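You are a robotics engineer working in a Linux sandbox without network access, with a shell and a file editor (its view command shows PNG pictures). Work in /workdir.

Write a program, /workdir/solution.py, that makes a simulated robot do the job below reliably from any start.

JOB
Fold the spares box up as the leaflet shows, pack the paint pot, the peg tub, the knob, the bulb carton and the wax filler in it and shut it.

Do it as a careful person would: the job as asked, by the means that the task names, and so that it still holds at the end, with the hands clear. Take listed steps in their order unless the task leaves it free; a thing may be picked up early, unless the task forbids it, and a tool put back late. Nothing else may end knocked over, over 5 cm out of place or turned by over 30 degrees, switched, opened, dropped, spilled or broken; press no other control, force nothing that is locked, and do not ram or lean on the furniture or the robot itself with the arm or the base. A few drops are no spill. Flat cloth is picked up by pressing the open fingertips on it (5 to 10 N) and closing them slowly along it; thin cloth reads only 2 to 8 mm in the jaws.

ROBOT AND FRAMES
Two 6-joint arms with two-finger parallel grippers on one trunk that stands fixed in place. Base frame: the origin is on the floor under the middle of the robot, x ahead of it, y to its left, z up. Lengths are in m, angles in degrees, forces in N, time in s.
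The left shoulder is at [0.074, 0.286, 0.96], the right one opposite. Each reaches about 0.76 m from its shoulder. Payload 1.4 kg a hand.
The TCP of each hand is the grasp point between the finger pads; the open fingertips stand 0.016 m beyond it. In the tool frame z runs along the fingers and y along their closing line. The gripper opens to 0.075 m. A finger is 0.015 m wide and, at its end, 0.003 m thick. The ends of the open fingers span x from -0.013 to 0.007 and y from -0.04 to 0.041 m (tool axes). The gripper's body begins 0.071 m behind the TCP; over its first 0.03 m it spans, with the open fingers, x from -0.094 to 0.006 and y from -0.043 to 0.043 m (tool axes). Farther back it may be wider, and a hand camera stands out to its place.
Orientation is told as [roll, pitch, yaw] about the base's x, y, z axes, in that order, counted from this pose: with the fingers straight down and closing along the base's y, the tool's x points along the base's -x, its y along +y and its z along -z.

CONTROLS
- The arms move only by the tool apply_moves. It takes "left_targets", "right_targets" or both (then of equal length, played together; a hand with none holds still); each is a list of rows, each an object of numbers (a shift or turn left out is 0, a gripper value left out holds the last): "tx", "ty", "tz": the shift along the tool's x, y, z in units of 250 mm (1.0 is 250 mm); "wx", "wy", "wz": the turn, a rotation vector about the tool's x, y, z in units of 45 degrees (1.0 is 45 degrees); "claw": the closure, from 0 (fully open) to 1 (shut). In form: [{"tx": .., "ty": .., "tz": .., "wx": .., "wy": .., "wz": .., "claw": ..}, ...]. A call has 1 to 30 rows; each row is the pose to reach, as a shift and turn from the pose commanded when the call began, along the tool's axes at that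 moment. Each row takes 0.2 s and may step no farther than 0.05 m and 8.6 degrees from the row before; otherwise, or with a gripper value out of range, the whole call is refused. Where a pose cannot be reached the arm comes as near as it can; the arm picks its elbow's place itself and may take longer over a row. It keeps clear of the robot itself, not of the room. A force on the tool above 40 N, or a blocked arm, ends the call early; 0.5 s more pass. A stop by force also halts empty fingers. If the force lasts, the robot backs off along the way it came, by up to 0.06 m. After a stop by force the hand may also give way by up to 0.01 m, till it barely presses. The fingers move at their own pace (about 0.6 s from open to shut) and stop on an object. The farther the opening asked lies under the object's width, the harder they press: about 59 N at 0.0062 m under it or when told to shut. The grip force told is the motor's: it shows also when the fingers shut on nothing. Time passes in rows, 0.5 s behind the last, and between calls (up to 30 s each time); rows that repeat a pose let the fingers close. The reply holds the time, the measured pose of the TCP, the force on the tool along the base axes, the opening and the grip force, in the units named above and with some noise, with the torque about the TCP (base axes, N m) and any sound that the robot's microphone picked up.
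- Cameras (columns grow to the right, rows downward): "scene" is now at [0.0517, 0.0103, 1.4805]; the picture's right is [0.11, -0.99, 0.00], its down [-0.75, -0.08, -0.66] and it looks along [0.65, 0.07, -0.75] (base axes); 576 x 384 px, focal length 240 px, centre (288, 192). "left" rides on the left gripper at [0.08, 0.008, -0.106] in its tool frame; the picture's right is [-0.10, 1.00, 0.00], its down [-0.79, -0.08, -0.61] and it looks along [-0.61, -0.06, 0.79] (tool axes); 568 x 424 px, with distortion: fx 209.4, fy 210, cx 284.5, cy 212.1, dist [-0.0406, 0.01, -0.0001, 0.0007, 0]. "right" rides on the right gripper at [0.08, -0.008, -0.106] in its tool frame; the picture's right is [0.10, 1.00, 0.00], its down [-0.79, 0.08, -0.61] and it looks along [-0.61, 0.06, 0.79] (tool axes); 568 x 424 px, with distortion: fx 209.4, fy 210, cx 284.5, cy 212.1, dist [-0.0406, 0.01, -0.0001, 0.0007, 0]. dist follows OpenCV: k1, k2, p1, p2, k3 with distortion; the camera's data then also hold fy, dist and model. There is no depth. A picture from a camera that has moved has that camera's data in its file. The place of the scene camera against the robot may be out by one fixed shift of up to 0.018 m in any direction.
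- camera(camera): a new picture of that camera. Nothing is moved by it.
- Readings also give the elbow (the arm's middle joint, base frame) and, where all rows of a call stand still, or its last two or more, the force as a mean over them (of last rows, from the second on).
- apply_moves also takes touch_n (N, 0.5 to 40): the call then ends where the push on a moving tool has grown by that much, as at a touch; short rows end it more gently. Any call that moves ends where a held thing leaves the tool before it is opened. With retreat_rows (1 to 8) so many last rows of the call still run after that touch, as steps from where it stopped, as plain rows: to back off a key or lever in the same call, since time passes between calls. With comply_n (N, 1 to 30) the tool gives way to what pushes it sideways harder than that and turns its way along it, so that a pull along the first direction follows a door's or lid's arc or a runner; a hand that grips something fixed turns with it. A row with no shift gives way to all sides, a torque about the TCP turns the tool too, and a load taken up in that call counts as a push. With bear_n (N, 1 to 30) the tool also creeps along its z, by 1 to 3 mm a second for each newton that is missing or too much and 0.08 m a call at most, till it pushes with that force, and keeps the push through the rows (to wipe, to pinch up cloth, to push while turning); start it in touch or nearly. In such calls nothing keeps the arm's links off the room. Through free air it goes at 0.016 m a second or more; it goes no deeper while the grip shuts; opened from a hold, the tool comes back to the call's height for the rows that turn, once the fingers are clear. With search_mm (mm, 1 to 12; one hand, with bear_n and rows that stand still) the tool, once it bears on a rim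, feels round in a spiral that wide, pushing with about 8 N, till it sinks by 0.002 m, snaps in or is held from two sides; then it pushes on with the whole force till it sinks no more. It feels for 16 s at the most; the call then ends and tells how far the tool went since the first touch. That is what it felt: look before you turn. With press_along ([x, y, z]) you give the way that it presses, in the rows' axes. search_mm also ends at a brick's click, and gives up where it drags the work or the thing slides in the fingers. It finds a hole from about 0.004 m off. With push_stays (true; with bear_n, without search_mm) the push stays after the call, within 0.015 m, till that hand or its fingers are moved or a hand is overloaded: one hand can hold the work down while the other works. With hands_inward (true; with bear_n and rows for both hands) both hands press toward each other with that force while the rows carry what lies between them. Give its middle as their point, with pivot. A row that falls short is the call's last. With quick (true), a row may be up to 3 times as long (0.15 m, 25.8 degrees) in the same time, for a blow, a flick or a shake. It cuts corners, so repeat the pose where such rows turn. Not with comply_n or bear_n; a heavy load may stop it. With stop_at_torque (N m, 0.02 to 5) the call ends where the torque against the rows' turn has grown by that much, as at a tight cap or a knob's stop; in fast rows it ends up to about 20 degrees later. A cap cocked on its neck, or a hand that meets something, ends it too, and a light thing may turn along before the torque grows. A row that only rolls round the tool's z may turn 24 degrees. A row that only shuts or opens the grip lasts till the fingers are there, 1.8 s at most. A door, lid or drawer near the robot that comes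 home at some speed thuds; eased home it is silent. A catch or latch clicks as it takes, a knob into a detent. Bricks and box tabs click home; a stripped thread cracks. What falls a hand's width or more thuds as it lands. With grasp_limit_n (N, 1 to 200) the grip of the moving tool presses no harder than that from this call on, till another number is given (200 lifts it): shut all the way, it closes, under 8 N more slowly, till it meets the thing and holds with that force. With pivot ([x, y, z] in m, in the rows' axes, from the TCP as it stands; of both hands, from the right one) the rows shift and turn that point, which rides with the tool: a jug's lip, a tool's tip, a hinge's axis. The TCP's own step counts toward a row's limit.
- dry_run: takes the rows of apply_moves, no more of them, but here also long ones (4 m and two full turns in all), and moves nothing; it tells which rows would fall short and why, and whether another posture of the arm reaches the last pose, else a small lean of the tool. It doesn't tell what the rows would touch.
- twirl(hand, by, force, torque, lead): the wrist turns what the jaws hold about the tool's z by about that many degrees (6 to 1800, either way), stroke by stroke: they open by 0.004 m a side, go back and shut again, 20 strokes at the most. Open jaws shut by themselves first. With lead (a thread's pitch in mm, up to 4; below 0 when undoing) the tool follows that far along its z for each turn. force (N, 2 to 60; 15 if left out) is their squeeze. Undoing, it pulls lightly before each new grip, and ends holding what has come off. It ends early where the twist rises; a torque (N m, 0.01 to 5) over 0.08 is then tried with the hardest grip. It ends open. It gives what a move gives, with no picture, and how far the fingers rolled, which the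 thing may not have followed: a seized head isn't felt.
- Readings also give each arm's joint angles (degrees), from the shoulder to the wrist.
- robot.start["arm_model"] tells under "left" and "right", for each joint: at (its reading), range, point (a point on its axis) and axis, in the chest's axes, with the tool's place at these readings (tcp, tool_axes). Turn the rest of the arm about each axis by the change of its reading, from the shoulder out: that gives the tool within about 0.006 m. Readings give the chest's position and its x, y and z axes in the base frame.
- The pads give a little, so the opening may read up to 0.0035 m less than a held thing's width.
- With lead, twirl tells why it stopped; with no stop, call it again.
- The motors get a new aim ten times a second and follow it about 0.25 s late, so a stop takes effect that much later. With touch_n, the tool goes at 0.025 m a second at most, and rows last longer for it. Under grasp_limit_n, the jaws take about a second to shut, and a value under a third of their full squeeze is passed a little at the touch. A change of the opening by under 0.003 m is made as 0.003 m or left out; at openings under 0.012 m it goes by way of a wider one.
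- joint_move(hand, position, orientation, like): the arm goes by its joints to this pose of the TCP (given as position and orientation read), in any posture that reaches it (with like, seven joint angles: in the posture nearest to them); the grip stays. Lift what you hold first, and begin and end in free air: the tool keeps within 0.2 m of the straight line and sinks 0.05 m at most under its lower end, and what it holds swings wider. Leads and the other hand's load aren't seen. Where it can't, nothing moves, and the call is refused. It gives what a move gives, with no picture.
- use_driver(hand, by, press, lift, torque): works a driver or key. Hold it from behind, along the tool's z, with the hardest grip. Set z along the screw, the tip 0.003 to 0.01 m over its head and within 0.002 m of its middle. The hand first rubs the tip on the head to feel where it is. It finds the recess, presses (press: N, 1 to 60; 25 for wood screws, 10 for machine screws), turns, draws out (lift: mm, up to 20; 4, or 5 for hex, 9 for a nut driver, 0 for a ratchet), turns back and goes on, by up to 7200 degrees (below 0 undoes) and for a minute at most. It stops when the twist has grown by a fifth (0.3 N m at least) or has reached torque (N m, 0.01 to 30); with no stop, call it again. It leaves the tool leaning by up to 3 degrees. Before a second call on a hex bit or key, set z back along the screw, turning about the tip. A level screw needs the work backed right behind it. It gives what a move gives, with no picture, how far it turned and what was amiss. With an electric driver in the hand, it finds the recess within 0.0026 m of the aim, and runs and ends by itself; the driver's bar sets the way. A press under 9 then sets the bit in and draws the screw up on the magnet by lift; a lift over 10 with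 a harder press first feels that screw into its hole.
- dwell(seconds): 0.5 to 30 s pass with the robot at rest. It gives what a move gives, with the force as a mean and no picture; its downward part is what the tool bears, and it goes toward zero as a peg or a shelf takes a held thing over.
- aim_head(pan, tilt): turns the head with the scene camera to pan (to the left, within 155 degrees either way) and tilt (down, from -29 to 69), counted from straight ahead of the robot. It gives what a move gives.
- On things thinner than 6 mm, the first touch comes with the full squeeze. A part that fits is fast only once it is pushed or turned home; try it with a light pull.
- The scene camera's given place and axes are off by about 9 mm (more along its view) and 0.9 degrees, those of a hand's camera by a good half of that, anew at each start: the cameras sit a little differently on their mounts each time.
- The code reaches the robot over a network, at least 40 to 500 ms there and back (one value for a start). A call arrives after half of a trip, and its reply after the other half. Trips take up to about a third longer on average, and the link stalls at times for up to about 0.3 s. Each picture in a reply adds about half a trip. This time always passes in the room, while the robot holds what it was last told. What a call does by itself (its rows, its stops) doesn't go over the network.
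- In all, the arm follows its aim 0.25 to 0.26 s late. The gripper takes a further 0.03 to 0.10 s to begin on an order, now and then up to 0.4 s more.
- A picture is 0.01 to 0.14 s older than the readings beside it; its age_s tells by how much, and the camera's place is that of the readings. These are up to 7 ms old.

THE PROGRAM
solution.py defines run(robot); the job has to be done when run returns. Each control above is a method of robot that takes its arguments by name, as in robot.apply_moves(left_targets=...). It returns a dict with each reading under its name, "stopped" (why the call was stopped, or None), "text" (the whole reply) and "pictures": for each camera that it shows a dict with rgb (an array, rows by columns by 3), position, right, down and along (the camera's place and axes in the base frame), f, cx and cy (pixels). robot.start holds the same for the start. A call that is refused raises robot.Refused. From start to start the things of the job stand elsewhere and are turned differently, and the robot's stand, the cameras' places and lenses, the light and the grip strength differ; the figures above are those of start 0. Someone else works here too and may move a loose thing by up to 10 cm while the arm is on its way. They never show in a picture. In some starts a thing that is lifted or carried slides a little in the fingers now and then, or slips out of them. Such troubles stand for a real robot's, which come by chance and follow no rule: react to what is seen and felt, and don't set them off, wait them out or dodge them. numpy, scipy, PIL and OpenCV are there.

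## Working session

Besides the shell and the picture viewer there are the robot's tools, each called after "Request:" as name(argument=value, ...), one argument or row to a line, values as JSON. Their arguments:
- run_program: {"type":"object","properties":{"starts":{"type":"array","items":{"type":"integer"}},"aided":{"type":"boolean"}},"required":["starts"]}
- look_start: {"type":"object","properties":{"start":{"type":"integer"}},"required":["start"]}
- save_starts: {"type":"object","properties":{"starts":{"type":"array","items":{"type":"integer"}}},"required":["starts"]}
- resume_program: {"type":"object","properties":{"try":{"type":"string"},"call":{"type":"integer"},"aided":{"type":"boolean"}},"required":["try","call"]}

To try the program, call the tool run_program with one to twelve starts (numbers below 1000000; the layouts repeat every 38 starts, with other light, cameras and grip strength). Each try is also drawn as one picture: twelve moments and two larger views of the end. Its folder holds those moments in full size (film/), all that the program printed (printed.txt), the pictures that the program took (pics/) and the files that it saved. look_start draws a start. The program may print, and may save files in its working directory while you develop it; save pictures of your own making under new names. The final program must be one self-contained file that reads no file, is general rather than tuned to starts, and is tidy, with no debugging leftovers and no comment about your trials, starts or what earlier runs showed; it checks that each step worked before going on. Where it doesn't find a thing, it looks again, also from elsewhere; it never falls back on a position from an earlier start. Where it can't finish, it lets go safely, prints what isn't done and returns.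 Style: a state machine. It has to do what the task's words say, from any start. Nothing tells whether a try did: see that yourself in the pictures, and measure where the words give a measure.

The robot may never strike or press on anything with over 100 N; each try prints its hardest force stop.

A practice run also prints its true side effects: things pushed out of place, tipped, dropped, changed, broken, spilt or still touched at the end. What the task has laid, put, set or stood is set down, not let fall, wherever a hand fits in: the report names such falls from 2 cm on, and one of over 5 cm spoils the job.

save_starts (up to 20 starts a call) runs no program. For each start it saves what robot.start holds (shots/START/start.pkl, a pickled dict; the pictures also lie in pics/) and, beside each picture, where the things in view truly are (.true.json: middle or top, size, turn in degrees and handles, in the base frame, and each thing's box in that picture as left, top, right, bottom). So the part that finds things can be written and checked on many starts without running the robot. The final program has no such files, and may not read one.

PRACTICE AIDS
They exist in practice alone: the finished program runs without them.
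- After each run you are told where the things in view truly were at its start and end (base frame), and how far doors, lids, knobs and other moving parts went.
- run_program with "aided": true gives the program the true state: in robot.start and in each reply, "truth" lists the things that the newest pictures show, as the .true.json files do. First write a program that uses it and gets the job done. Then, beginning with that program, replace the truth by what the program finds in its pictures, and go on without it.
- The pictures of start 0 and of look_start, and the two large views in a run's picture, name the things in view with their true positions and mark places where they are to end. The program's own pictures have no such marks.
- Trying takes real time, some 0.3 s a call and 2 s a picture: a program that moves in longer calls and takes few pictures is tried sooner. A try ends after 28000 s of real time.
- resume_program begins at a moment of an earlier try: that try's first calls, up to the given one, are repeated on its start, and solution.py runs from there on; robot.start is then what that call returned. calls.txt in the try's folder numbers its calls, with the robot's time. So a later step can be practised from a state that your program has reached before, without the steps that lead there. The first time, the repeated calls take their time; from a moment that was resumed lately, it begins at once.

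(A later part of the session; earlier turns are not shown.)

Request:
run_program(
  starts=[15,16,17,18,19,20,21,22,23,24,25,26],
  aided=true,
)

```text
start 15: the program ran to its end; ended at 76 s after 44 calls; force stops 0; side effects: none; picture: runs/057_start15/film.png
truly, at the start (base frame, m): spares box middle [0.397, 0.159, 0.741], turned -35.0 degrees; paint pot middle [0.473, -0.267, 0.77], turned 53.0 degrees; spares box inside top [0.398, 0.16, 0.743], turned -35.0 degrees; peg tub middle [0.541, -0.213, 0.765], turned 53.0 degrees; knob middle [0.543, -0.319, 0.766], turned 53.0 degrees; bulb carton middle [0.616, -0.271, 0.768], turned 61.0 degrees; wax filler middle [0.637, -0.365, 0.762], turned 48.0 degrees; spares box inner wall middle [0.31, 0.032, 0.741], turned to -0.0 degrees (shut 90.0, open 0.0); spares box wall top middle [0.325, 0.054, 0.741], turned to -0.0 degrees (shut 90.0, open 0.0); spares box front wall middle [0.34, 0.076, 0.741], turned to -0.0 degrees (shut 90.0, open 0.0); spares box left front ear middle [0.231, 0.148, 0.741], turned to -0.0 degrees (shut 90.0, open 0.0); spares box right front ear middle [0.446, 0.001, 0.741], turned to -0.0 degrees (shut 90.0, open 0.0); spares box left side middle [0.289, 0.233, 0.741], turned to 0.0 degrees (shut 90.0, open 0.0); spares box right side middle [0.504, 0.085, 0.741], turned to 0.0 degrees (shut 90.0, open 0.0); spares box back wall middle [0.453, 0.241, 0.741], turned to -0.0 degrees (shut 90.0, open 0.0); spares box left back ear middle [0.346, 0.315, 0.741], turned to 0.0 degrees (shut 90.0, open 0.0)
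truly, at the end (base frame, m): spares box middle [0.397, 0.159, 0.741], turned -35.0 degrees; paint pot middle [0.473, -0.267, 0.77], turned 53.0 degrees; spares box inside top [0.398, 0.16, 0.743], turned -35.0 degrees; peg tub middle [0.541, -0.213, 0.765], turned 53.0 degrees; knob middle [0.543, -0.319, 0.766], turned 53.0 degrees; bulb carton middle [0.616, -0.271, 0.768], turned 61.0 degrees; wax filler middle [0.637, -0.365, 0.762], turned 48.0 degrees; spares box left lid wing middle [0.41, 0.39, 0.741], turned to 0.0 degrees (shut 90.0, open 0.0); spares box left back ear middle [0.346, 0.315, 0.741], turned to 0.0 degrees (shut 90.0, open 0.0); spares box left side middle [0.289, 0.233, 0.741], turned to 0.0 degrees (shut 90.0, open 0.0); spares box lid middle [0.507, 0.32, 0.741], turned to 0.0 degrees (shut 90.0, open 0.0); spares box back wall middle [0.453, 0.241, 0.741], turned to -0.0 degrees (shut 90.0, open 0.0); spares box lid flap middle [0.559, 0.394, 0.741], turned to 0.0 degrees (shut 90.0, open 0.0); spares box left front ear middle [0.231, 0.148, 0.741], turned to -0.0 degrees (shut 90.0, open 0.0)
truly, parts that move: spares box inner wall turns from 90 (shut) to 0 (open) degrees: -0 at the start, -0 to -0 on the way, -0 at the end; spares box wall top turns from 90 (shut) to 0 (open) degrees: -0 at the start, -0 to -0 on the way, -0 at the end; spares box front wall turns from 90 (shut) to 0 (open) degrees: -0 at the start, -0 to -0 on the way, -0 at the end; spares box left front ear turns from 90 (shut) to 0 (open) degrees: -0 at the start, -0 to -0 on the way, -0 at the end; spares box right front ear turns from 90 (shut) to 0 (open) degrees: -0 at the start, -0 to -0 on the way, -0 at the end; spares box left side turns from 90 (shut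) to 0 (open) degrees: 0 at the start, 0 to 0 on the way, 0 at the end; spares box right side turns from 90 (shut) to 0 (open) degrees: 0 at the start, 0 to 0 on the way, 0 at the end; spares box back wall turns from 90 (shut) to 0 (open) degrees: -0 at the start, -0 to -0 on the way, -0 at the end

start 16: the program ran to its end; ended at 62 s after 46 calls; force stops 0; side effects: none; picture: runs/057_start16/film.png
truly, at the start (base frame, m): spares box middle [0.311, -0.02, 0.741], turned -85.0 degrees; paint pot middle [0.392, -0.35, 0.77], turned 90.0 degrees; spares box inside top [0.312, -0.02, 0.743], turned -85.0 degrees; peg tub middle [0.414, -0.266, 0.765], turned 90.0 degrees; knob middle [0.479, -0.35, 0.766], turned 90.0 degrees; bulb carton middle [0.509, -0.268, 0.768], turned 98.0 degrees; wax filler middle [0.582, -0.331, 0.762], turned 85.0 degrees; spares box front wall middle [0.211, -0.028, 0.741], turned to -0.0 degrees (shut 90.0, open 0.0); spares box wall top middle [0.184, -0.03, 0.741], turned to -0.0 degrees (shut 90.0, open 0.0); spares box inner wall middle [0.158, -0.033, 0.741], turned to -0.0 degrees (shut 90.0, open 0.0); spares box right side middle [0.321, -0.15, 0.741], turned to 0.0 degrees (shut 90.0, open 0.0); spares box right front ear middle [0.219, -0.158, 0.741], turned to -0.0 degrees (shut 90.0, open 0.0); spares box back wall middle [0.411, -0.012, 0.741], turned to -0.0 degrees (shut 90.0, open 0.0); spares box left side middle [0.3, 0.11, 0.741], turned to 0.0 degrees (shut 90.0, open 0.0); spares box left front ear middle [0.198, 0.101, 0.741], turned to -0.0 degrees (shut 90.0, open 0.0); spares box right back ear middle [0.421, -0.141, 0.741], turned to 0.0 degrees (shut 90.0, open 0.0)
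truly, at the end (base frame, m): spares box middle [0.311, -0.02, 0.741], turned -85.0 degrees; paint pot middle [0.392, -0.35, 0.77], turned 90.0 degrees; spares box inside top [0.312, -0.02, 0.743], turned -85.0 degrees; peg tub middle [0.414, -0.266, 0.765], turned 90.0 degrees; knob middle [0.479, -0.35, 0.766], turned 90.0 degrees; bulb carton middle [0.509, -0.268, 0.768], turned 98.0 degrees; wax filler middle [0.582, -0.331, 0.762], turned 85.0 degrees; spares board middle [0.484, -0.308, 0.746], turned 90.0 degrees; spares box right front ear middle [0.219, -0.158, 0.741], turned to -0.0 degrees (shut 90.0, open 0.0)
truly, parts that move: spares box front wall turns from 90 (shut) to 0 (open) degrees: -0 at the start, -0 to -0 on the way, -0 at the end; spares box wall top turns from 90 (shut) to 0 (open) degrees: -0 at the start, -0 to -0 on the way, -0 at the end; spares box inner wall turns from 90 (shut) to 0 (open) degrees: -0 at the start, -0 to -0 on the way, -0 at the end; spares box right side turns from 90 (shut) to 0 (open) degrees: 0 at the start, 0 to 0 on the way, 0 at the end; spares box right front ear turns from 90 (shut) to 0 (open) degrees: -0 at the start, -0 to -0 on the way, -0 at the end; spares box back wall turns from 90 (shut) to 0 (open) degrees: -0 at the start, -0 to -0 on the way, -0 at the end; spares box left side turns from 90 (shut) to 0 (open) degrees: 0 at the start, 0 to 0 on the way, 0 at the end; spares box left front ear turns from 90 (shut) to 0 (open) degrees: -0 at the start, -0 to -0 on the way, -0 at the end

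start 17: the program ran to its end; ended at 58 s after 44 calls; force stops 0; side effects: none; picture: runs/057_start17/film.png
truly, at the start (base frame, m): spares box middle [0.432, 0.04, 0.741], turned -111.0 degrees; paint pot middle [0.482, -0.215, 0.77], turned -7.0 degrees; spares box inside top [0.434, 0.039, 0.743], turned -111.0 degrees; peg tub middle [0.562, -0.247, 0.765], turned -7.0 degrees; knob middle [0.471, -0.301, 0.766], turned -7.0 degrees; bulb carton middle [0.548, -0.341, 0.768], turned 1.0 degrees; wax filler middle [0.477, -0.406, 0.762], turned -12.0 degrees; spares box right front ear middle [0.29, -0.045, 0.741], turned to -0.0 degrees (shut 90.0, open 0.0); spares box inner wall middle [0.289, 0.095, 0.741], turned to 0.0 degrees (shut 90.0, open 0.0); spares box wall top middle [0.313, 0.085, 0.741], turned to -0.0 degrees (shut 90.0, open 0.0); spares box front wall middle [0.338, 0.076, 0.741], turned to -0.0 degrees (shut 90.0, open 0.0); spares box right side middle [0.386, -0.082, 0.741], turned to 0.0 degrees (shut 90.0, open 0.0); spares box left front ear middle [0.383, 0.198, 0.741], turned to -0.0 degrees (shut 90.0, open 0.0); spares box left side middle [0.479, 0.162, 0.741], turned to 0.0 degrees (shut 90.0, open 0.0); spares box right back ear middle [0.479, -0.117, 0.741], turned to 0.0 degrees (shut 90.0, open 0.0); spares box back wall middle [0.526, 0.004, 0.741], turned to -0.0 degrees (shut 90.0, open 0.0)
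truly, at the end (base frame, m): spares box middle [0.432, 0.04, 0.741], turned -111.0 degrees; paint pot middle [0.482, -0.215, 0.77], turned -7.0 degrees; spares box inside top [0.434, 0.039, 0.743], turned -111.0 degrees; peg tub middle [0.562, -0.247, 0.765], turned -7.0 degrees; knob middle [0.471, -0.301, 0.766], turned -7.0 degrees; bulb carton middle [0.548, -0.341, 0.768], turned 1.0 degrees; wax filler middle [0.477, -0.406, 0.762], turned -12.0 degrees; spares board middle [0.512, -0.311, 0.746], turned -7.0 degrees; spares box left front ear middle [0.383, 0.198, 0.741], turned to -0.0 degrees (shut 90.0, open 0.0)
truly, parts that move: spares box right front ear turns from 90 (shut) to 0 (open) degrees: -0 at the start, -0 to -0 on the way, -0 at the end; spares box inner wall turns from 90 (shut) to 0 (open) degrees: 0 at the start, 0 to 0 on the way, 0 at the end; spares box wall top turns from 90 (shut) to 0 (open) degrees: -0 at the start, -0 to -0 on the way, -0 at the end; spares box front wall turns from 90 (shut) to 0 (open) degrees: -0 at the start, -0 to -0 on the way, -0 at the end; spares box right side turns from 90 (shut) to 0 (open) degrees: 0 at the start, 0 to 0 on the way, 0 at the end; spares box left front ear turns from 90 (shut) to 0 (open) degrees: -0 at the start, -0 to -0 on the way, -0 at the end; spares box left side turns from 90 (shut) to 0 (open) degrees: 0 at the start, 0 to 0 on the way, 0 at the end; spares box right back ear turns from 90 (shut) to 0 (open) degrees: 0 at the start, 0 to 0 on the way, 0 at the end

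start 18: the program ran to its end; ended at 85 s after 44 calls; force stops 0; side effects: none; picture: runs/057_start18/film.png
truly, at the start (base frame, m): spares box middle [0.366, 0.2, 0.741], turned -85.0 degrees; paint pot middle [0.489, -0.122, 0.77], turned 36.0 degrees; spares box inside top [0.368, 0.201, 0.743], turned -85.0 degrees; peg tub middle [0.57, -0.091, 0.765], turned 36.0 degrees; knob middle [0.541, -0.193, 0.766], turned 36.0 degrees; bulb carton middle [0.624, -0.168, 0.768], turned 44.0 degrees; wax filler middle [0.617, -0.264, 0.762], turned 31.0 degrees; spares box right front ear middle [0.276, 0.061, 0.741], turned to -0.0 degrees (shut 90.0, open 0.0); spares box right side middle [0.378, 0.071, 0.741], turned to 0.0 degrees (shut 90.0, open 0.0); spares box front wall middle [0.266, 0.191, 0.741], turned to -0.0 degrees (shut 90.0, open 0.0); spares box wall top middle [0.239, 0.189, 0.741], turned to -0.0 degrees (shut 90.0, open 0.0); spares box inner wall middle [0.213, 0.186, 0.741], turned to -0.0 degrees (shut 90.0, open 0.0); spares box right back ear middle [0.477, 0.08, 0.741], turned to 0.0 degrees (shut 90.0, open 0.0); spares board middle [0.577, -0.172, 0.746], turned 36.0 degrees; spares box back wall middle [0.466, 0.21, 0.741], turned to -0.0 degrees (shut 90.0, open 0.0); spares box left front ear middle [0.252, 0.32, 0.741], turned to -0.0 degrees (shut 90.0, open 0.0)
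truly, at the end (base frame, m): spares box middle [0.366, 0.2, 0.741], turned -85.0 degrees; paint pot middle [0.489, -0.122, 0.77], turned 36.0 degrees; spares box inside top [0.368, 0.201, 0.743], turned -85.0 degrees; peg tub middle [0.57, -0.091, 0.765], turned 36.0 degrees; knob middle [0.541, -0.193, 0.766], turned 36.0 degrees; bulb carton middle [0.624, -0.168, 0.768], turned 44.0 degrees; wax filler middle [0.617, -0.264, 0.762], turned 31.0 degrees; spares box left front ear middle [0.252, 0.32, 0.741], turned to -0.0 degrees (shut 90.0, open 0.0); spares box left side middle [0.354, 0.33, 0.741], turned to 0.0 degrees (shut 90.0, open 0.0); spares box left back ear middle [0.453, 0.339, 0.741], turned to 0.0 degrees (shut 90.0, open 0.0); spares box front wall middle [0.266, 0.191, 0.741], turned to -0.0 degrees (shut 90.0, open 0.0); spares box wall top middle [0.239, 0.189, 0.741], turned to -0.0 degrees (shut 90.0, open 0.0); spares box inner wall middle [0.213, 0.186, 0.741], turned to -0.0 degrees (shut 90.0, open 0.0); spares box left lid wing middle [0.552, 0.338, 0.741], turned to 0.0 degrees (shut 90.0, open 0.0); spares box back wall middle [0.466, 0.21, 0.741], turned to -0.0 degrees (shut 90.0, open 0.0)
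truly, parts that move: spares box right front ear turns from 90 (shut) to 0 (open) degrees: -0 at the start, -0 to -0 on the way, -0 at the end; spares box right side turns from 90 (shut) to 0 (open) degrees: 0 at the start, 0 to 0 on the way, 0 at the end; spares box front wall turns from 90 (shut) to 0 (open) degrees: -0 at the start, -0 to -0 on the way, -0 at the end; spares box wall top turns from 90 (shut) to 0 (open) degrees: -0 at the start, -0 to -0 on the way, -0 at the end; spares box inner wall turns from 90 (shut) to 0 (open) degrees: -0 at the start, -0 to -0 on the way, -0 at the end; spares box right back ear turns from 90 (shut) to 0 (open) degrees: 0 at the start, 0 to 0 on the way, 0 at the end; spares box back wall turns from 90 (shut) to 0 (open) degrees: -0 at the start, -0 to -0 on the way, -0 at the end; spares box left front ear turns from 90 (shut) to 0 (open) degrees: -0 at the start, -0 to -0 on the way, -0 at the end

start 19: the program ran to its end; ended at 82 s after 44 calls; force stops 0; side effects: none; picture: runs/057_start19/film.png
truly, at the start (base frame, m): spares box middle [0.338, 0.176, 0.741], turned -81.0 degrees; paint pot middle [0.496, -0.001, 0.77], turned 11.0 degrees; spares box inside top [0.339, 0.176, 0.743], turned -81.0 degrees; peg tub middle [0.583, -0.006, 0.765], turned 11.0 degrees; knob middle [0.513, -0.087, 0.766], turned 11.0 degrees; bulb carton middle [0.599, -0.1, 0.768], turned 19.0 degrees; wax filler middle [0.553, -0.184, 0.762], turned 6.0 degrees; spares box right side middle [0.358, 0.047, 0.741], turned to 0.0 degrees (shut 90.0, open 0.0); spares box front wall middle [0.238, 0.16, 0.741], turned to -0.0 degrees (shut 90.0, open 0.0); spares box right front ear middle [0.256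, 0.031, 0.741], turned to -0.0 degrees (shut 90.0, open 0.0); spares box wall top middle [0.212, 0.156, 0.741], turned to -0.0 degrees (shut 90.0, open 0.0); spares box inner wall middle [0.186, 0.152, 0.741], turned to -0.0 degrees (shut 90.0, open 0.0); spares box back wall middle [0.437, 0.191, 0.741], turned to -0.0 degrees (shut 90.0, open 0.0); spares box right back ear middle [0.456, 0.063, 0.741], turned to 0.0 degrees (shut 90.0, open 0.0); spares box left side middle [0.318, 0.304, 0.741], turned to 0.0 degrees (shut 90.0, open 0.0); spares box left front ear middle [0.216, 0.288, 0.741], turned to -0.0 degrees (shut 90.0, open 0.0)
truly, at the end (base frame, m): spares box middle [0.338, 0.176, 0.741], turned -81.0 degrees; paint pot middle [0.496, -0.001, 0.77], turned 11.0 degrees; spares box inside top [0.339, 0.176, 0.743], turned -81.0 degrees; peg tub middle [0.583, -0.006, 0.765], turned 11.0 degrees; knob middle [0.513, -0.087, 0.766], turned 11.0 degrees; bulb carton middle [0.599, -0.1, 0.768], turned 19.0 degrees; wax filler middle [0.553, -0.184, 0.762], turned 6.0 degrees; spares box left side middle [0.318, 0.304, 0.741], turned to 0.0 degrees (shut 90.0, open 0.0); spares box left front ear middle [0.216, 0.288, 0.741], turned to -0.0 degrees (shut 90.0, open 0.0); spares box left back ear middle [0.416, 0.319, 0.741], turned to 0.0 degrees (shut 90.0, open 0.0); spares box left lid wing middle [0.515, 0.325, 0.741], turned to 0.0 degrees (shut 90.0, open 0.0); spares box front wall middle [0.238, 0.16, 0.741], turned to -0.0 degrees (shut 90.0, open 0.0); spares box wall top middle [0.212, 0.156, 0.741], turned to -0.0 degrees (shut 90.0, open 0.0); spares box back wall middle [0.437, 0.191, 0.741], turned to -0.0 degrees (shut 90.0, open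 0.0); spares box inner wall middle [0.186, 0.152, 0.741], turned to -0.0 degrees (shut 90.0, open 0.0)
truly, parts that move: spares box right side turns from 90 (shut) to 0 (open) degrees: 0 at the start, 0 to 0 on the way, 0 at the end; spares box front wall turns from 90 (shut) to 0 (open) degrees: -0 at the start, -0 to -0 on the way, -0 at the end; spares box right front ear turns from 90 (shut) to 0 (open) degrees: -0 at the start, -0 to -0 on the way, -0 at the end; spares box wall top turns from 90 (shut) to 0 (open) degrees: -0 at the start, -0 to -0 on the way, -0 at the end; spares box inner wall turns from 90 (shut) to 0 (open) degrees: -0 at the start, -0 to -0 on the way, -0 at the end; spares box back wall turns from 90 (shut) to 0 (open) degrees: -0 at the start, -0 to -0 on the way, -0 at the end; spares box right back ear turns from 90 (shut) to 0 (open) degrees: 0 at the start, 0 to 0 on the way, 0 at the end; spares box left side turns from 90 (shut) to 0 (open) degrees: 0 at the start, 0 to 0 on the way, 0 at the end

start 20: the program ran to its end; ended at 63 s after 44 calls; force stops 0; side effects: none; picture: runs/057_start20/film.png
truly, at the start (base frame, m): spares box middle [0.278, 0.117, 0.741], turned -47.0 degrees; paint pot middle [0.479, -0.109, 0.77], turned 113.0 degrees; spares box inside top [0.28, 0.118, 0.743], turned -47.0 degrees; peg tub middle [0.466, -0.023, 0.765], turned 113.0 degrees; knob middle [0.559, -0.074, 0.766], turned 113.0 degrees; bulb carton middle [0.554, 0.013, 0.768], turned 121.0 degrees; wax filler middle [0.646, -0.015, 0.762], turned 108.0 degrees; spares box back wall middle [0.352, 0.185, 0.741], turned to -0.0 degrees (shut 90.0, open 0.0); spares box lid middle [0.421, 0.25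, 0.741], turned to -0.0 degrees (shut 90.0, open 0.0); spares box right back ear middle [0.44, 0.09, 0.741], turned to 0.0 degrees (shut 90.0, open 0.0); spares box right side middle [0.367, 0.022, 0.741], turned to 0.0 degrees (shut 90.0, open 0.0); spares box right lid wing middle [0.505, 0.164, 0.741], turned to 0.0 degrees (shut 90.0, open 0.0); spares box left back ear middle [0.263, 0.28, 0.741], turned to 0.0 degrees (shut 90.0, open 0.0); spares box left lid wing middle [0.342, 0.34, 0.741], turned to 0.0 degrees (shut 90.0, open 0.0); spares box left side middle [0.19, 0.212, 0.741], turned to 0.0 degrees (shut 90.0, open 0.0); spares box front wall middle [0.205, 0.049, 0.741], turned to -0.0 degrees (shut 90.0, open 0.0)
truly, at the end (base frame, m): spares box middle [0.278, 0.117, 0.741], turned -47.0 degrees; paint pot middle [0.479, -0.109, 0.77], turned 113.0 degrees; spares box inside top [0.28, 0.118, 0.743], turned -47.0 degrees; peg tub middle [0.466, -0.023, 0.765], turned 113.0 degrees; knob middle [0.559, -0.074, 0.766], turned 113.0 degrees; bulb carton middle [0.554, 0.013, 0.768], turned 121.0 degrees; wax filler middle [0.646, -0.015, 0.762], turned 108.0 degrees; box leaflet middle [0.263, 0.668, 0.873], turned -50.0 degrees; spares box left lid wing middle [0.342, 0.34, 0.741], turned to 0.0 degrees (shut 90.0, open 0.0); spares box left back ear middle [0.263, 0.28, 0.741], turned to 0.0 degrees (shut 90.0, open 0.0); spares box left side middle [0.19, 0.212, 0.741], turned to 0.0 degrees (shut 90.0, open 0.0); spares box lid middle [0.421, 0.25, 0.741], turned to -0.0 degrees (shut 90.0, open 0.0); spares box lid flap middle [0.488, 0.312, 0.741], turned to 0.0 degrees (shut 90.0, open 0.0); spares box back wall middle [0.352, 0.185,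 0.741], turned to -0.0 degrees (shut 90.0, open 0.0)
truly, parts that move: spares box back wall turns from 90 (shut) to 0 (open) degrees: -0 at the start, -0 to -0 on the way, -0 at the end; spares box lid turns from 90 (shut) to 0 (open) degrees: -0 at the start, -0 to -0 on the way, -0 at the end; spares box right back ear turns from 90 (shut) to 0 (open) degrees: 0 at the start, 0 to 0 on the way, 0 at the end; spares box right side turns from 90 (shut) to 0 (open) degrees: 0 at the start, 0 to 0 on the way, 0 at the end; spares box right lid wing turns from 90 (shut) to 0 (open) degrees: 0 at the start, 0 to 0 on the way, 0 at the end; spares box left back ear turns from 90 (shut) to 0 (open) degrees: 0 at the start, 0 to 0 on the way, 0 at the end; spares box left lid wing turns from 90 (shut) to 0 (open) degrees: 0 at the start, 0 to 0 on the way, 0 at the end; spares box left side turns from 90 (shut) to 0 (open) degrees: 0 at the start, 0 to 0 on the way, 0 at the end

start 21: the program ran to its end; ended at 73 s after 44 calls; force stops 0; side effects: none; picture: runs/057_start21/film.png
truly, at the start (base frame, m): spares box middle [0.387, 0.06, 0.741], turned -71.0 degrees; paint pot middle [0.515, -0.149, 0.77], turned 6.0 degrees; spares box inside top [0.388, 0.061, 0.743], turned -71.0 degrees; peg tub middle [0.601, -0.162, 0.765], turned 6.0 degrees; knob middle [0.525, -0.236, 0.766], turned 6.0 degrees; bulb carton middle [0.609, -0.257, 0.768], turned 14.0 degrees; wax filler middle [0.556, -0.336, 0.762], turned 1.0 degrees; spares box wall top middle [0.267, 0.019, 0.741], turned to -0.0 degrees (shut 90.0, open 0.0); spares box front wall middle [0.292, 0.028, 0.741], turned to -0.0 degrees (shut 90.0, open 0.0); spares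 box inner wall middle [0.242, 0.01, 0.741], turned to 0.0 degrees (shut 90.0, open 0.0); spares box left front ear middle [0.248, 0.15, 0.741], turned to -0.0 degrees (shut 90.0, open 0.0); spares box right front ear middle [0.332, -0.096, 0.741], turned to -0.0 degrees (shut 90.0, open 0.0); spares box left side middle [0.344, 0.183, 0.741], turned to 0.0 degrees (shut 90.0, open 0.0); spares box right side middle [0.429, -0.063, 0.741], turned to 0.0 degrees (shut 90.0, open 0.0); spares box back wall middle [0.482, 0.093, 0.741], turned to -0.0 degrees (shut 90.0, open 0.0); spares box left back ear middle [0.439, 0.216, 0.741], turned to 0.0 degrees (shut 90.0, open 0.0)
truly, at the end (base frame, m): spares box middle [0.387, 0.06, 0.741], turned -71.0 degrees; paint pot middle [0.515, -0.149, 0.77], turned 6.0 degrees; spares box inside top [0.388, 0.061, 0.743], turned -71.0 degrees; peg tub middle [0.601, -0.162, 0.765], turned 6.0 degrees; knob middle [0.525, -0.236, 0.766], turned 6.0 degrees; bulb carton middle [0.609, -0.257, 0.768], turned 14.0 degrees; wax filler middle [0.556, -0.336, 0.762], turned 1.0 degrees; spares box left side middle [0.344, 0.183, 0.741], turned to 0.0 degrees (shut 90.0, open 0.0); spares box left back ear middle [0.439, 0.216, 0.741], turned to 0.0 degrees (shut 90.0, open 0.0); spares box left front ear middle [0.248, 0.15, 0.741], turned to -0.0 degrees (shut 90.0, open 0.0)
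truly, parts that move: spares box wall top turns from 90 (shut) to 0 (open) degrees: -0 at the start, -0 to -0 on the way, -0 at the end; spares box front wall turns from 90 (shut) to 0 (open) degrees: -0 at the start, -0 to -0 on the way, -0 at the end; spares box inner wall turns from 90 (shut) to 0 (open) degrees: 0 at the start, 0 to 0 on the way, 0 at the end; spares box left front ear turns from 90 (shut) to 0 (open) degrees: -0 at the start, -0 to -0 on the way, -0 at the end; spares box right front ear turns from 90 (shut) to 0 (open) degrees: -0 at the start, -0 to -0 on the way, -0 at the end; spares box left side turns from 90 (shut) to 0 (open) degrees: 0 at the start, 0 to 0 on the way, 0 at the end; spares box right side turns from 90 (shut) to 0 (open) degrees: 0 at the start, 0 to 0 on the way, 0 at the end; spares box back wall turns from 90 (shut) to 0 (open) degrees: -0 at the start, -0 to -0 on the way, -0 at the end

start 22: the program ran to its end; ended at 59 s after 44 calls; force stops 0; side effects: none; picture: runs/057_start22/film.png
truly, at the start (base frame, m): spares box middle [0.334, 0.183, 0.741], turned -85.0 degrees; paint pot middle [0.474, -0.173, 0.77], turned 112.0 degrees; spares box inside top [0.335, 0.183, 0.743], turned -85.0 degrees; peg tub middle [0.463, -0.087, 0.765], turned 112.0 degrees; knob middle [0.554, -0.141, 0.766], turned 112.0 degrees; bulb carton middle [0.552, -0.054, 0.768], turned 120.0 degrees; wax filler middle [0.643, -0.084, 0.762], turned 107.0 degrees; spares box front wall middle [0.234, 0.174, 0.741], turned to -0.0 degrees (shut 90.0, open 0.0); spares box wall top middle [0.207, 0.172, 0.741], turned to -0.0 degrees (shut 90.0, open 0.0); spares box right side middle [0.345, 0.053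, 0.741], turned to 0.0 degrees (shut 90.0, open 0.0); spares box inner wall middle [0.181, 0.17, 0.741], turned to 0.0 degrees (shut 90.0, open 0.0); spares box right front ear middle [0.242, 0.045, 0.741], turned to -0.0 degrees (shut 90.0, open 0.0); spares board middle [0.544, -0.1, 0.746], turned 112.0 degrees; spares box back wall middle [0.434, 0.191, 0.741], turned to -0.0 degrees (shut 90.0, open 0.0); spares box left side middle [0.323, 0.313, 0.741], turned to 0.0 degrees (shut 90.0, open 0.0); spares box left front ear middle [0.221, 0.304, 0.741], turned to -0.0 degrees (shut 90.0, open 0.0)
truly, at the end (base frame, m): spares box middle [0.334, 0.183, 0.741], turned -85.0 degrees; paint pot middle [0.474, -0.173, 0.77], turned 112.0 degrees; spares box inside top [0.335, 0.183, 0.743], turned -85.0 degrees; peg tub middle [0.463, -0.087, 0.765], turned 112.0 degrees; knob middle [0.554, -0.141, 0.766], turned 112.0 degrees; bulb carton middle [0.552, -0.054, 0.768], turned 120.0 degrees; wax filler middle [0.643, -0.084, 0.762], turned 107.0 degrees; spares box left side middle [0.323, 0.313, 0.741], turned to 0.0 degrees (shut 90.0, open 0.0); spares box left front ear middle [0.221, 0.304, 0.741], turned to -0.0 degrees (shut 90.0, open 0.0); spares box left back ear middle [0.422, 0.321, 0.741], turned to 0.0 degrees (shut 90.0, open 0.0); spares box front wall middle [0.234, 0.174, 0.741], turned to -0.0 degrees (shut 90.0, open 0.0); spares box wall top middle [0.207, 0.172, 0.741], turned to -0.0 degrees (shut 90.0, open 0.0); spares box left lid wing middle [0.521, 0.319, 0.741], turned to 0.0 degrees (shut 90.0, open 0.0); spares box inner wall middle [0.181, 0.17, 0.741], turned to 0.0 degrees (shut 90.0, open 0.0)
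truly, parts that move: spares box front wall turns from 90 (shut) to 0 (open) degrees: -0 at the start, -0 to -0 on the way, -0 at the end; spares box wall top turns from 90 (shut) to 0 (open) degrees: -0 at the start, -0 to -0 on the way, -0 at the end; spares box right side turns from 90 (shut) to 0 (open) degrees: 0 at the start, 0 to 0 on the way, 0 at the end; spares box inner wall turns from 90 (shut) to 0 (open) degrees: 0 at the start, 0 to 0 on the way, 0 at the end; spares box right front ear turns from 90 (shut) to 0 (open) degrees: -0 at the start, -0 to -0 on the way, -0 at the end; spares box back wall turns from 90 (shut) to 0 (open) degrees: -0 at the start, -0 to -0 on the way, -0 at the end; spares box left side turns from 90 (shut) to 0 (open) degrees: 0 at the start, 0 to 0 on the way, 0 at the end; spares box left front ear turns from 90 (shut) to 0 (open) degrees: -0 at the start, -0 to -0 on the way, -0 at the end

start 23: the program ran to its end; ended at 71 s after 44 calls; force stops 0; side effects: none; picture: runs/057_start23/film.png
truly, at the start (base frame, m): spares box middle [0.314, -0.001, 0.741], turned -88.0 degrees; paint pot middle [0.395, -0.221, 0.77], turned 13.0 degrees; spares box inside top [0.315, -0.001, 0.743], turned -88.0 degrees; peg tub middle [0.482, -0.224, 0.765], turned 13.0 degrees; knob middle [0.414, -0.306, 0.766], turned 13.0 degrees; bulb carton middle [0.501, -0.317, 0.768], turned 21.0 degrees; wax filler middle [0.457, -0.402, 0.762], turned 8.0 degrees; spares box front wall middle [0.213, -0.004, 0.741], turned to -0.0 degrees (shut 90.0, open 0.0); spares box wall top middle [0.187, -0.005, 0.741], turned to -0.0 degrees (shut 90.0, open 0.0); spares box inner wall middle [0.16, -0.006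, 0.741], turned to -0.0 degrees (shut 90.0, open 0.0); spares box right side middle [0.318, -0.131, 0.741], turned to 0.0 degrees (shut 90.0, open 0.0); spares box right front ear middle [0.215, -0.134, 0.741], turned to -0.0 degrees (shut 90.0, open 0.0); spares box back wall middle [0.414, 0.002, 0.741], turned to -0.0 degrees (shut 90.0, open 0.0); spares box left side middle [0.31, 0.129, 0.741], turned to 0.0 degrees (shut 90.0, open 0.0); spares box left front ear middle [0.207, 0.126, 0.741], turned to -0.0 degrees (shut 90.0, open 0.0); spares box right back ear middle [0.417, -0.128, 0.741], turned to 0.0 degrees (shut 90.0, open 0.0)
truly, at the end (base frame, m): spares box middle [0.314, -0.001, 0.741], turned -88.0 degrees; paint pot middle [0.395, -0.221, 0.77], turned 13.0 degrees; spares box inside top [0.315, -0.001, 0.743], turned -88.0 degrees; peg tub middle [0.482, -0.224, 0.765], turned 13.0 degrees; knob middle [0.414, -0.306, 0.766], turned 13.0 degrees; bulb carton middle [0.501, -0.317, 0.768], turned 21.0 degrees; wax filler middle [0.457, -0.402, 0.762], turned 8.0 degrees; spares board middle [0.456, -0.301, 0.746], turned 13.0 degrees
truly, parts that move: spares box front wall turns from 90 (shut) to 0 (open) degrees: -0 at the start, -0 to -0 on the way, -0 at the end; spares box wall top turns from 90 (shut) to 0 (open) degrees: -0 at the start, -0 to -0 on the way, -0 at the end; spares box inner wall turns from 90 (shut) to 0 (open) degrees: -0 at the start, -0 to -0 on the way, -0 at the end; spares box right side turns from 90 (shut) to 0 (open) degrees: 0 at the start, 0 to 0 on the way, 0 at the end; spares box right front ear turns from 90 (shut) to 0 (open) degrees: -0 at the start, -0 to -0 on the way, -0 at the end; spares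 box back wall turns from 90 (shut) to 0 (open) degrees: -0 at the start, -0 to -0 on the way, -0 at the end; spares box left side turns from 90 (shut) to 0 (open) degrees: 0 at the start, 0 to 0 on the way, 0 at the end; spares box left front ear turns from 90 (shut) to 0 (open) degrees: -0 at the start, -0 to -0 on the way, -0 at the end

start 24: the program ran to its end; ended at 72 s after 44 calls; force stops 0; side effects: none; picture: runs/057_start24/film.png
truly, at the start (base frame, m): spares box middle [0.47, 0.116, 0.741], turned -73.0 degrees; paint pot middle [0.521, -0.294, 0.77], turned 138.0 degrees; spares box inside top [0.472, 0.117, 0.743], turned -73.0 degrees; peg tub middle [0.474, -0.222, 0.765], turned 138.0 degrees; knob middle [0.58, -0.23, 0.766], turned 138.0 degrees; bulb carton middle [0.539, -0.152, 0.768], turned 146.0 degrees; wax filler middle [0.634, -0.14, 0.762], turned 133.0 degrees; spares box inner wall middle [0.323, 0.071, 0.741], turned to 0.0 degrees (shut 90.0, open 0.0); spares box wall top middle [0.349, 0.079, 0.741], turned to -0.0 degrees (shut 90.0, open 0.0); spares box front wall middle [0.374, 0.087, 0.741], turned to -0.0 degrees (shut 90.0, open 0.0); spares box right front ear middle [0.41, -0.038, 0.741], turned to -0.0 degrees (shut 90.0, open 0.0); spares box left front ear middle [0.334, 0.211, 0.741], turned to -0.0 degrees (shut 90.0, open 0.0); spares box right side middle [0.508, -0.009, 0.741], turned to 0.0 degrees (shut 90.0, open 0.0); spares box left side middle [0.432, 0.241, 0.741], turned to 0.0 degrees (shut 90.0, open 0.0); spares box back wall middle [0.566, 0.145, 0.741], turned to -0.0 degrees (shut 90.0, open 0.0); spares box right back ear middle [0.603, 0.021, 0.741], turned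 to 0.0 degrees (shut 90.0, open 0.0)
truly, at the end (base frame, m): spares box middle [0.47, 0.116, 0.741], turned -73.0 degrees; paint pot middle [0.521, -0.294, 0.77], turned 138.0 degrees; spares box inside top [0.472, 0.117, 0.743], turned -73.0 degrees; peg tub middle [0.474, -0.222, 0.765], turned 138.0 degrees; knob middle [0.58, -0.23, 0.766], turned 138.0 degrees; bulb carton middle [0.539, -0.152, 0.768], turned 146.0 degrees; wax filler middle [0.634, -0.14, 0.762], turned 133.0 degrees; spares box left front ear middle [0.334, 0.211, 0.741], turned to -0.0 degrees (shut 90.0, open 0.0); spares box left side middle [0.432, 0.241, 0.741], turned to 0.0 degrees (shut 90.0, open 0.0)
truly, parts that move: spares box inner wall turns from 90 (shut) to 0 (open) degrees: 0 at the start, 0 to 0 on the way, 0 at the end; spares box wall top turns from 90 (shut) to 0 (open) degrees: -0 at the start, -0 to -0 on the way, -0 at the end; spares box front wall turns from 90 (shut) to 0 (open) degrees: -0 at the start, -0 to -0 on the way, -0 at the end; spares box right front ear turns from 90 (shut) to 0 (open) degrees: -0 at the start, -0 to -0 on the way, -0 at the end; spares box left front ear turns from 90 (shut) to 0 (open) degrees: -0 at the start, -0 to -0 on the way, -0 at the end; spares box right side turns from 90 (shut) to 0 (open) degrees: 0 at the start, 0 to 0 on the way, 0 at the end; spares box left side turns from 90 (shut) to 0 (open) degrees: 0 at the start, 0 to 0 on the way, 0 at the end; spares box back wall turns from 90 (shut) to 0 (open) degrees: -0 at the start, -0 to -0 on the way, -0 at the end

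start 25: the program ran to its end; ended at 79 s after 44 calls; force stops 0; side effects: none; picture: runs/057_start25/film.png
truly, at the start (base frame, m): spares box middle [0.307, 0.136, 0.741], turned -114.0 degrees; paint pot middle [0.641, -0.214, 0.77], turned -96.0 degrees; spares box inside top [0.309, 0.136, 0.743], turned -114.0 degrees; peg tub middle [0.611, -0.295, 0.765], turned -96.0 degrees; knob middle [0.555, -0.205, 0.766], turned -96.0 degrees; bulb carton middle [0.517, -0.283, 0.768], turned -88.0 degrees; wax filler middle [0.45, -0.214, 0.762], turned -101.0 degrees; spares box back wall middle [0.399, 0.096, 0.741], turned to -0.0 degrees (shut 90.0, open 0.0); spares box right side middle [0.255, 0.017, 0.741], turned to 0.0 degrees (shut 90.0, open 0.0); spares box right back ear middle [0.346, -0.023, 0.741], turned to 0.0 degrees (shut 90.0, open 0.0); spares box front wall middle [0.216, 0.177, 0.741], turned to -0.0 degrees (shut 90.0, open 0.0); spares box lid middle [0.486, 0.057, 0.741], turned to 0.0 degrees (shut 90.0, open 0.0); spares box right front ear middle [0.161, 0.059, 0.741], turned to -0.0 degrees (shut 90.0, open 0.0); spares box right lid wing middle [0.44, -0.054, 0.741], turned to 0.0 degrees (shut 90.0, open 0.0); spares box wall top middle [0.191, 0.188, 0.741], turned to -0.0 degrees (shut 90.0, open 0.0); spares box left side middle [0.36, 0.255, 0.741], turned to 0.0 degrees (shut 90.0, open 0.0)
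truly, at the end (base frame, m): spares box middle [0.307, 0.136, 0.741], turned -114.0 degrees; paint pot middle [0.641, -0.214, 0.77], turned -96.0 degrees; spares box inside top [0.309, 0.136, 0.743], turned -114.0 degrees; peg tub middle [0.611, -0.295, 0.765], turned -96.0 degrees; knob middle [0.555, -0.205, 0.766], turned -96.0 degrees; bulb carton middle [0.517, -0.283, 0.768], turned -88.0 degrees; wax filler middle [0.45, -0.214, 0.762], turned -101.0 degrees; spares box left front ear middle [0.266, 0.297, 0.741], turned to -0.0 degrees (shut 90.0, open 0.0); spares box left side middle [0.36, 0.255, 0.741], turned to 0.0 degrees (shut 90.0, open 0.0); spares box inner wall middle [0.167, 0.198, 0.741], turned to -0.0 degrees (shut 90.0, open 0.0); spares box wall top middle [0.191, 0.188, 0.741], turned to -0.0 degrees (shut 90.0, open 0.0); spares box front wall middle [0.216, 0.177, 0.741], turned to -0.0 degrees (shut 90.0, open 0.0); spares box left back ear middle [0.451, 0.215, 0.741], turned to 0.0 degrees (shut 90.0, open 0.0)
truly, parts that move: spares box back wall turns from 90 (shut) to 0 (open) degrees: -0 at the start, -0 to -0 on the way, -0 at the end; spares box right side turns from 90 (shut) to 0 (open) degrees: 0 at the start, 0 to 0 on the way, 0 at the end; spares box right back ear turns from 90 (shut) to 0 (open) degrees: 0 at the start, 0 to 0 on the way, 0 at the end; spares box front wall turns from 90 (shut) to 0 (open) degrees: -0 at the start, -0 to -0 on the way, -0 at the end; spares box lid turns from 90 (shut) to 0 (open) degrees: 0 at the start, 0 to 0 on the way, 0 at the end; spares box right front ear turns from 90 (shut) to 0 (open) degrees: -0 at the start, -0 to -0 on the way, -0 at the end; spares box right lid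 wing turns from 90 (shut) to 0 (open) degrees: 0 at the start, 0 to 0 on the way, 0 at the end; spares box wall top turns from 90 (shut) to 0 (open) degrees: -0 at the start, -0 to -0 on the way, -0 at the end

start 26: the program ran to its end; ended at 70 s after 44 calls; force stops 0; side effects: none; picture: runs/057_start26/film.png
truly, at the start (base frame, m): spares box middle [0.403, 0.176, 0.741], turned -61.0 degrees; paint pot middle [0.534, -0.106, 0.77], turned 70.0 degrees; spares box inside top [0.405, 0.176, 0.743], turned -61.0 degrees; peg tub middle [0.584, -0.034, 0.765], turned 70.0 degrees; knob middle [0.616, -0.136, 0.766], turned 70.0 degrees; bulb carton middle [0.672, -0.069, 0.768], turned 78.0 degrees; wax filler middle [0.719, -0.152, 0.762], turned 65.0 degrees; spares box front wall middle [0.316, 0.127, 0.741], turned to -0.0 degrees (shut 90.0, open 0.0); spares box wall top middle [0.292, 0.113, 0.741], turned to -0.0 degrees (shut 90.0, open 0.0); spares box inner wall middle [0.269, 0.1, 0.741], turned to 0.0 degrees (shut 90.0, open 0.0); spares box left front ear middle [0.25, 0.239, 0.741], turned to -0.0 degrees (shut 90.0, open 0.0); spares box right front ear middle [0.378, 0.012, 0.741], turned to -0.0 degrees (shut 90.0, open 0.0); spares box left side middle [0.34, 0.289, 0.741], turned to 0.0 degrees (shut 90.0, open 0.0); spares box right side middle [0.467, 0.062, 0.741], turned to 0.0 degrees (shut 90.0, open 0.0); spares box back wall middle [0.491, 0.225, 0.741], turned to -0.0 degrees (shut 90.0, open 0.0); spares box left back ear middle [0.427, 0.338, 0.741], turned to 0.0 degrees (shut 90.0, open 0.0)
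truly, at the end (base frame, m): spares box middle [0.403, 0.176, 0.741], turned -61.0 degrees; paint pot middle [0.534, -0.106, 0.77], turned 70.0 degrees; spares box inside top [0.405, 0.176, 0.743], turned -61.0 degrees; peg tub middle [0.584, -0.034, 0.765], turned 70.0 degrees; knob middle [0.616, -0.136, 0.766], turned 70.0 degrees; bulb carton middle [0.672, -0.069, 0.768], turned 78.0 degrees; wax filler middle [0.719, -0.152, 0.762], turned 65.0 degrees; box leaflet middle [0.312, 0.598, 0.873], turned -46.0 degrees; spares box left side middle [0.34, 0.289, 0.741], turned to 0.0 degrees (shut 90.0, open 0.0); spares box left back ear middle [0.427, 0.338, 0.741], turned to 0.0 degrees (shut 90.0, open 0.0); spares box left front ear middle [0.25, 0.239, 0.741], turned to -0.0 degrees (shut 90.0, open 0.0); spares box left lid wing middle [0.517, 0.377, 0.741], turned to 0.0 degrees (shut 90.0, open 0.0); spares box back wall middle [0.491, 0.225, 0.741], turned to -0.0 degrees (shut 90.0, open 0.0); spares box front wall middle [0.316, 0.127, 0.741], turned to -0.0 degrees (shut 90.0, open 0.0)
truly, parts that move: spares box front wall turns from 90 (shut) to 0 (open) degrees: -0 at the start, -0 to -0 on the way, -0 at the end; spares box wall top turns from 90 (shut) to 0 (open) degrees: -0 at the start, -0 to -0 on the way, -0 at the end; spares box inner wall turns from 90 (shut) to 0 (open) degrees: 0 at the start, 0 to 0 on the way, 0 at the end; spares box left front ear turns from 90 (shut) to 0 (open) degrees: -0 at the start, -0 to -0 on the way, -0 at the end; spares box right front ear turns from 90 (shut) to 0 (open) degrees: -0 at the start, -0 to -0 on the way, -0 at the end; spares box left side turns from 90 (shut) to 0 (open) degrees: 0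 at the start, 0 to 0 on the way, 0 at the end; spares box right side turns from 90 (shut) to 0 (open) degrees: 0 at the start, 0 to 0 on the way, 0 at the end; spares box back wall turns from 90 (shut) to 0 (open) degrees: -0 at the start, -0 to -0 on the way, -0 at the end
```

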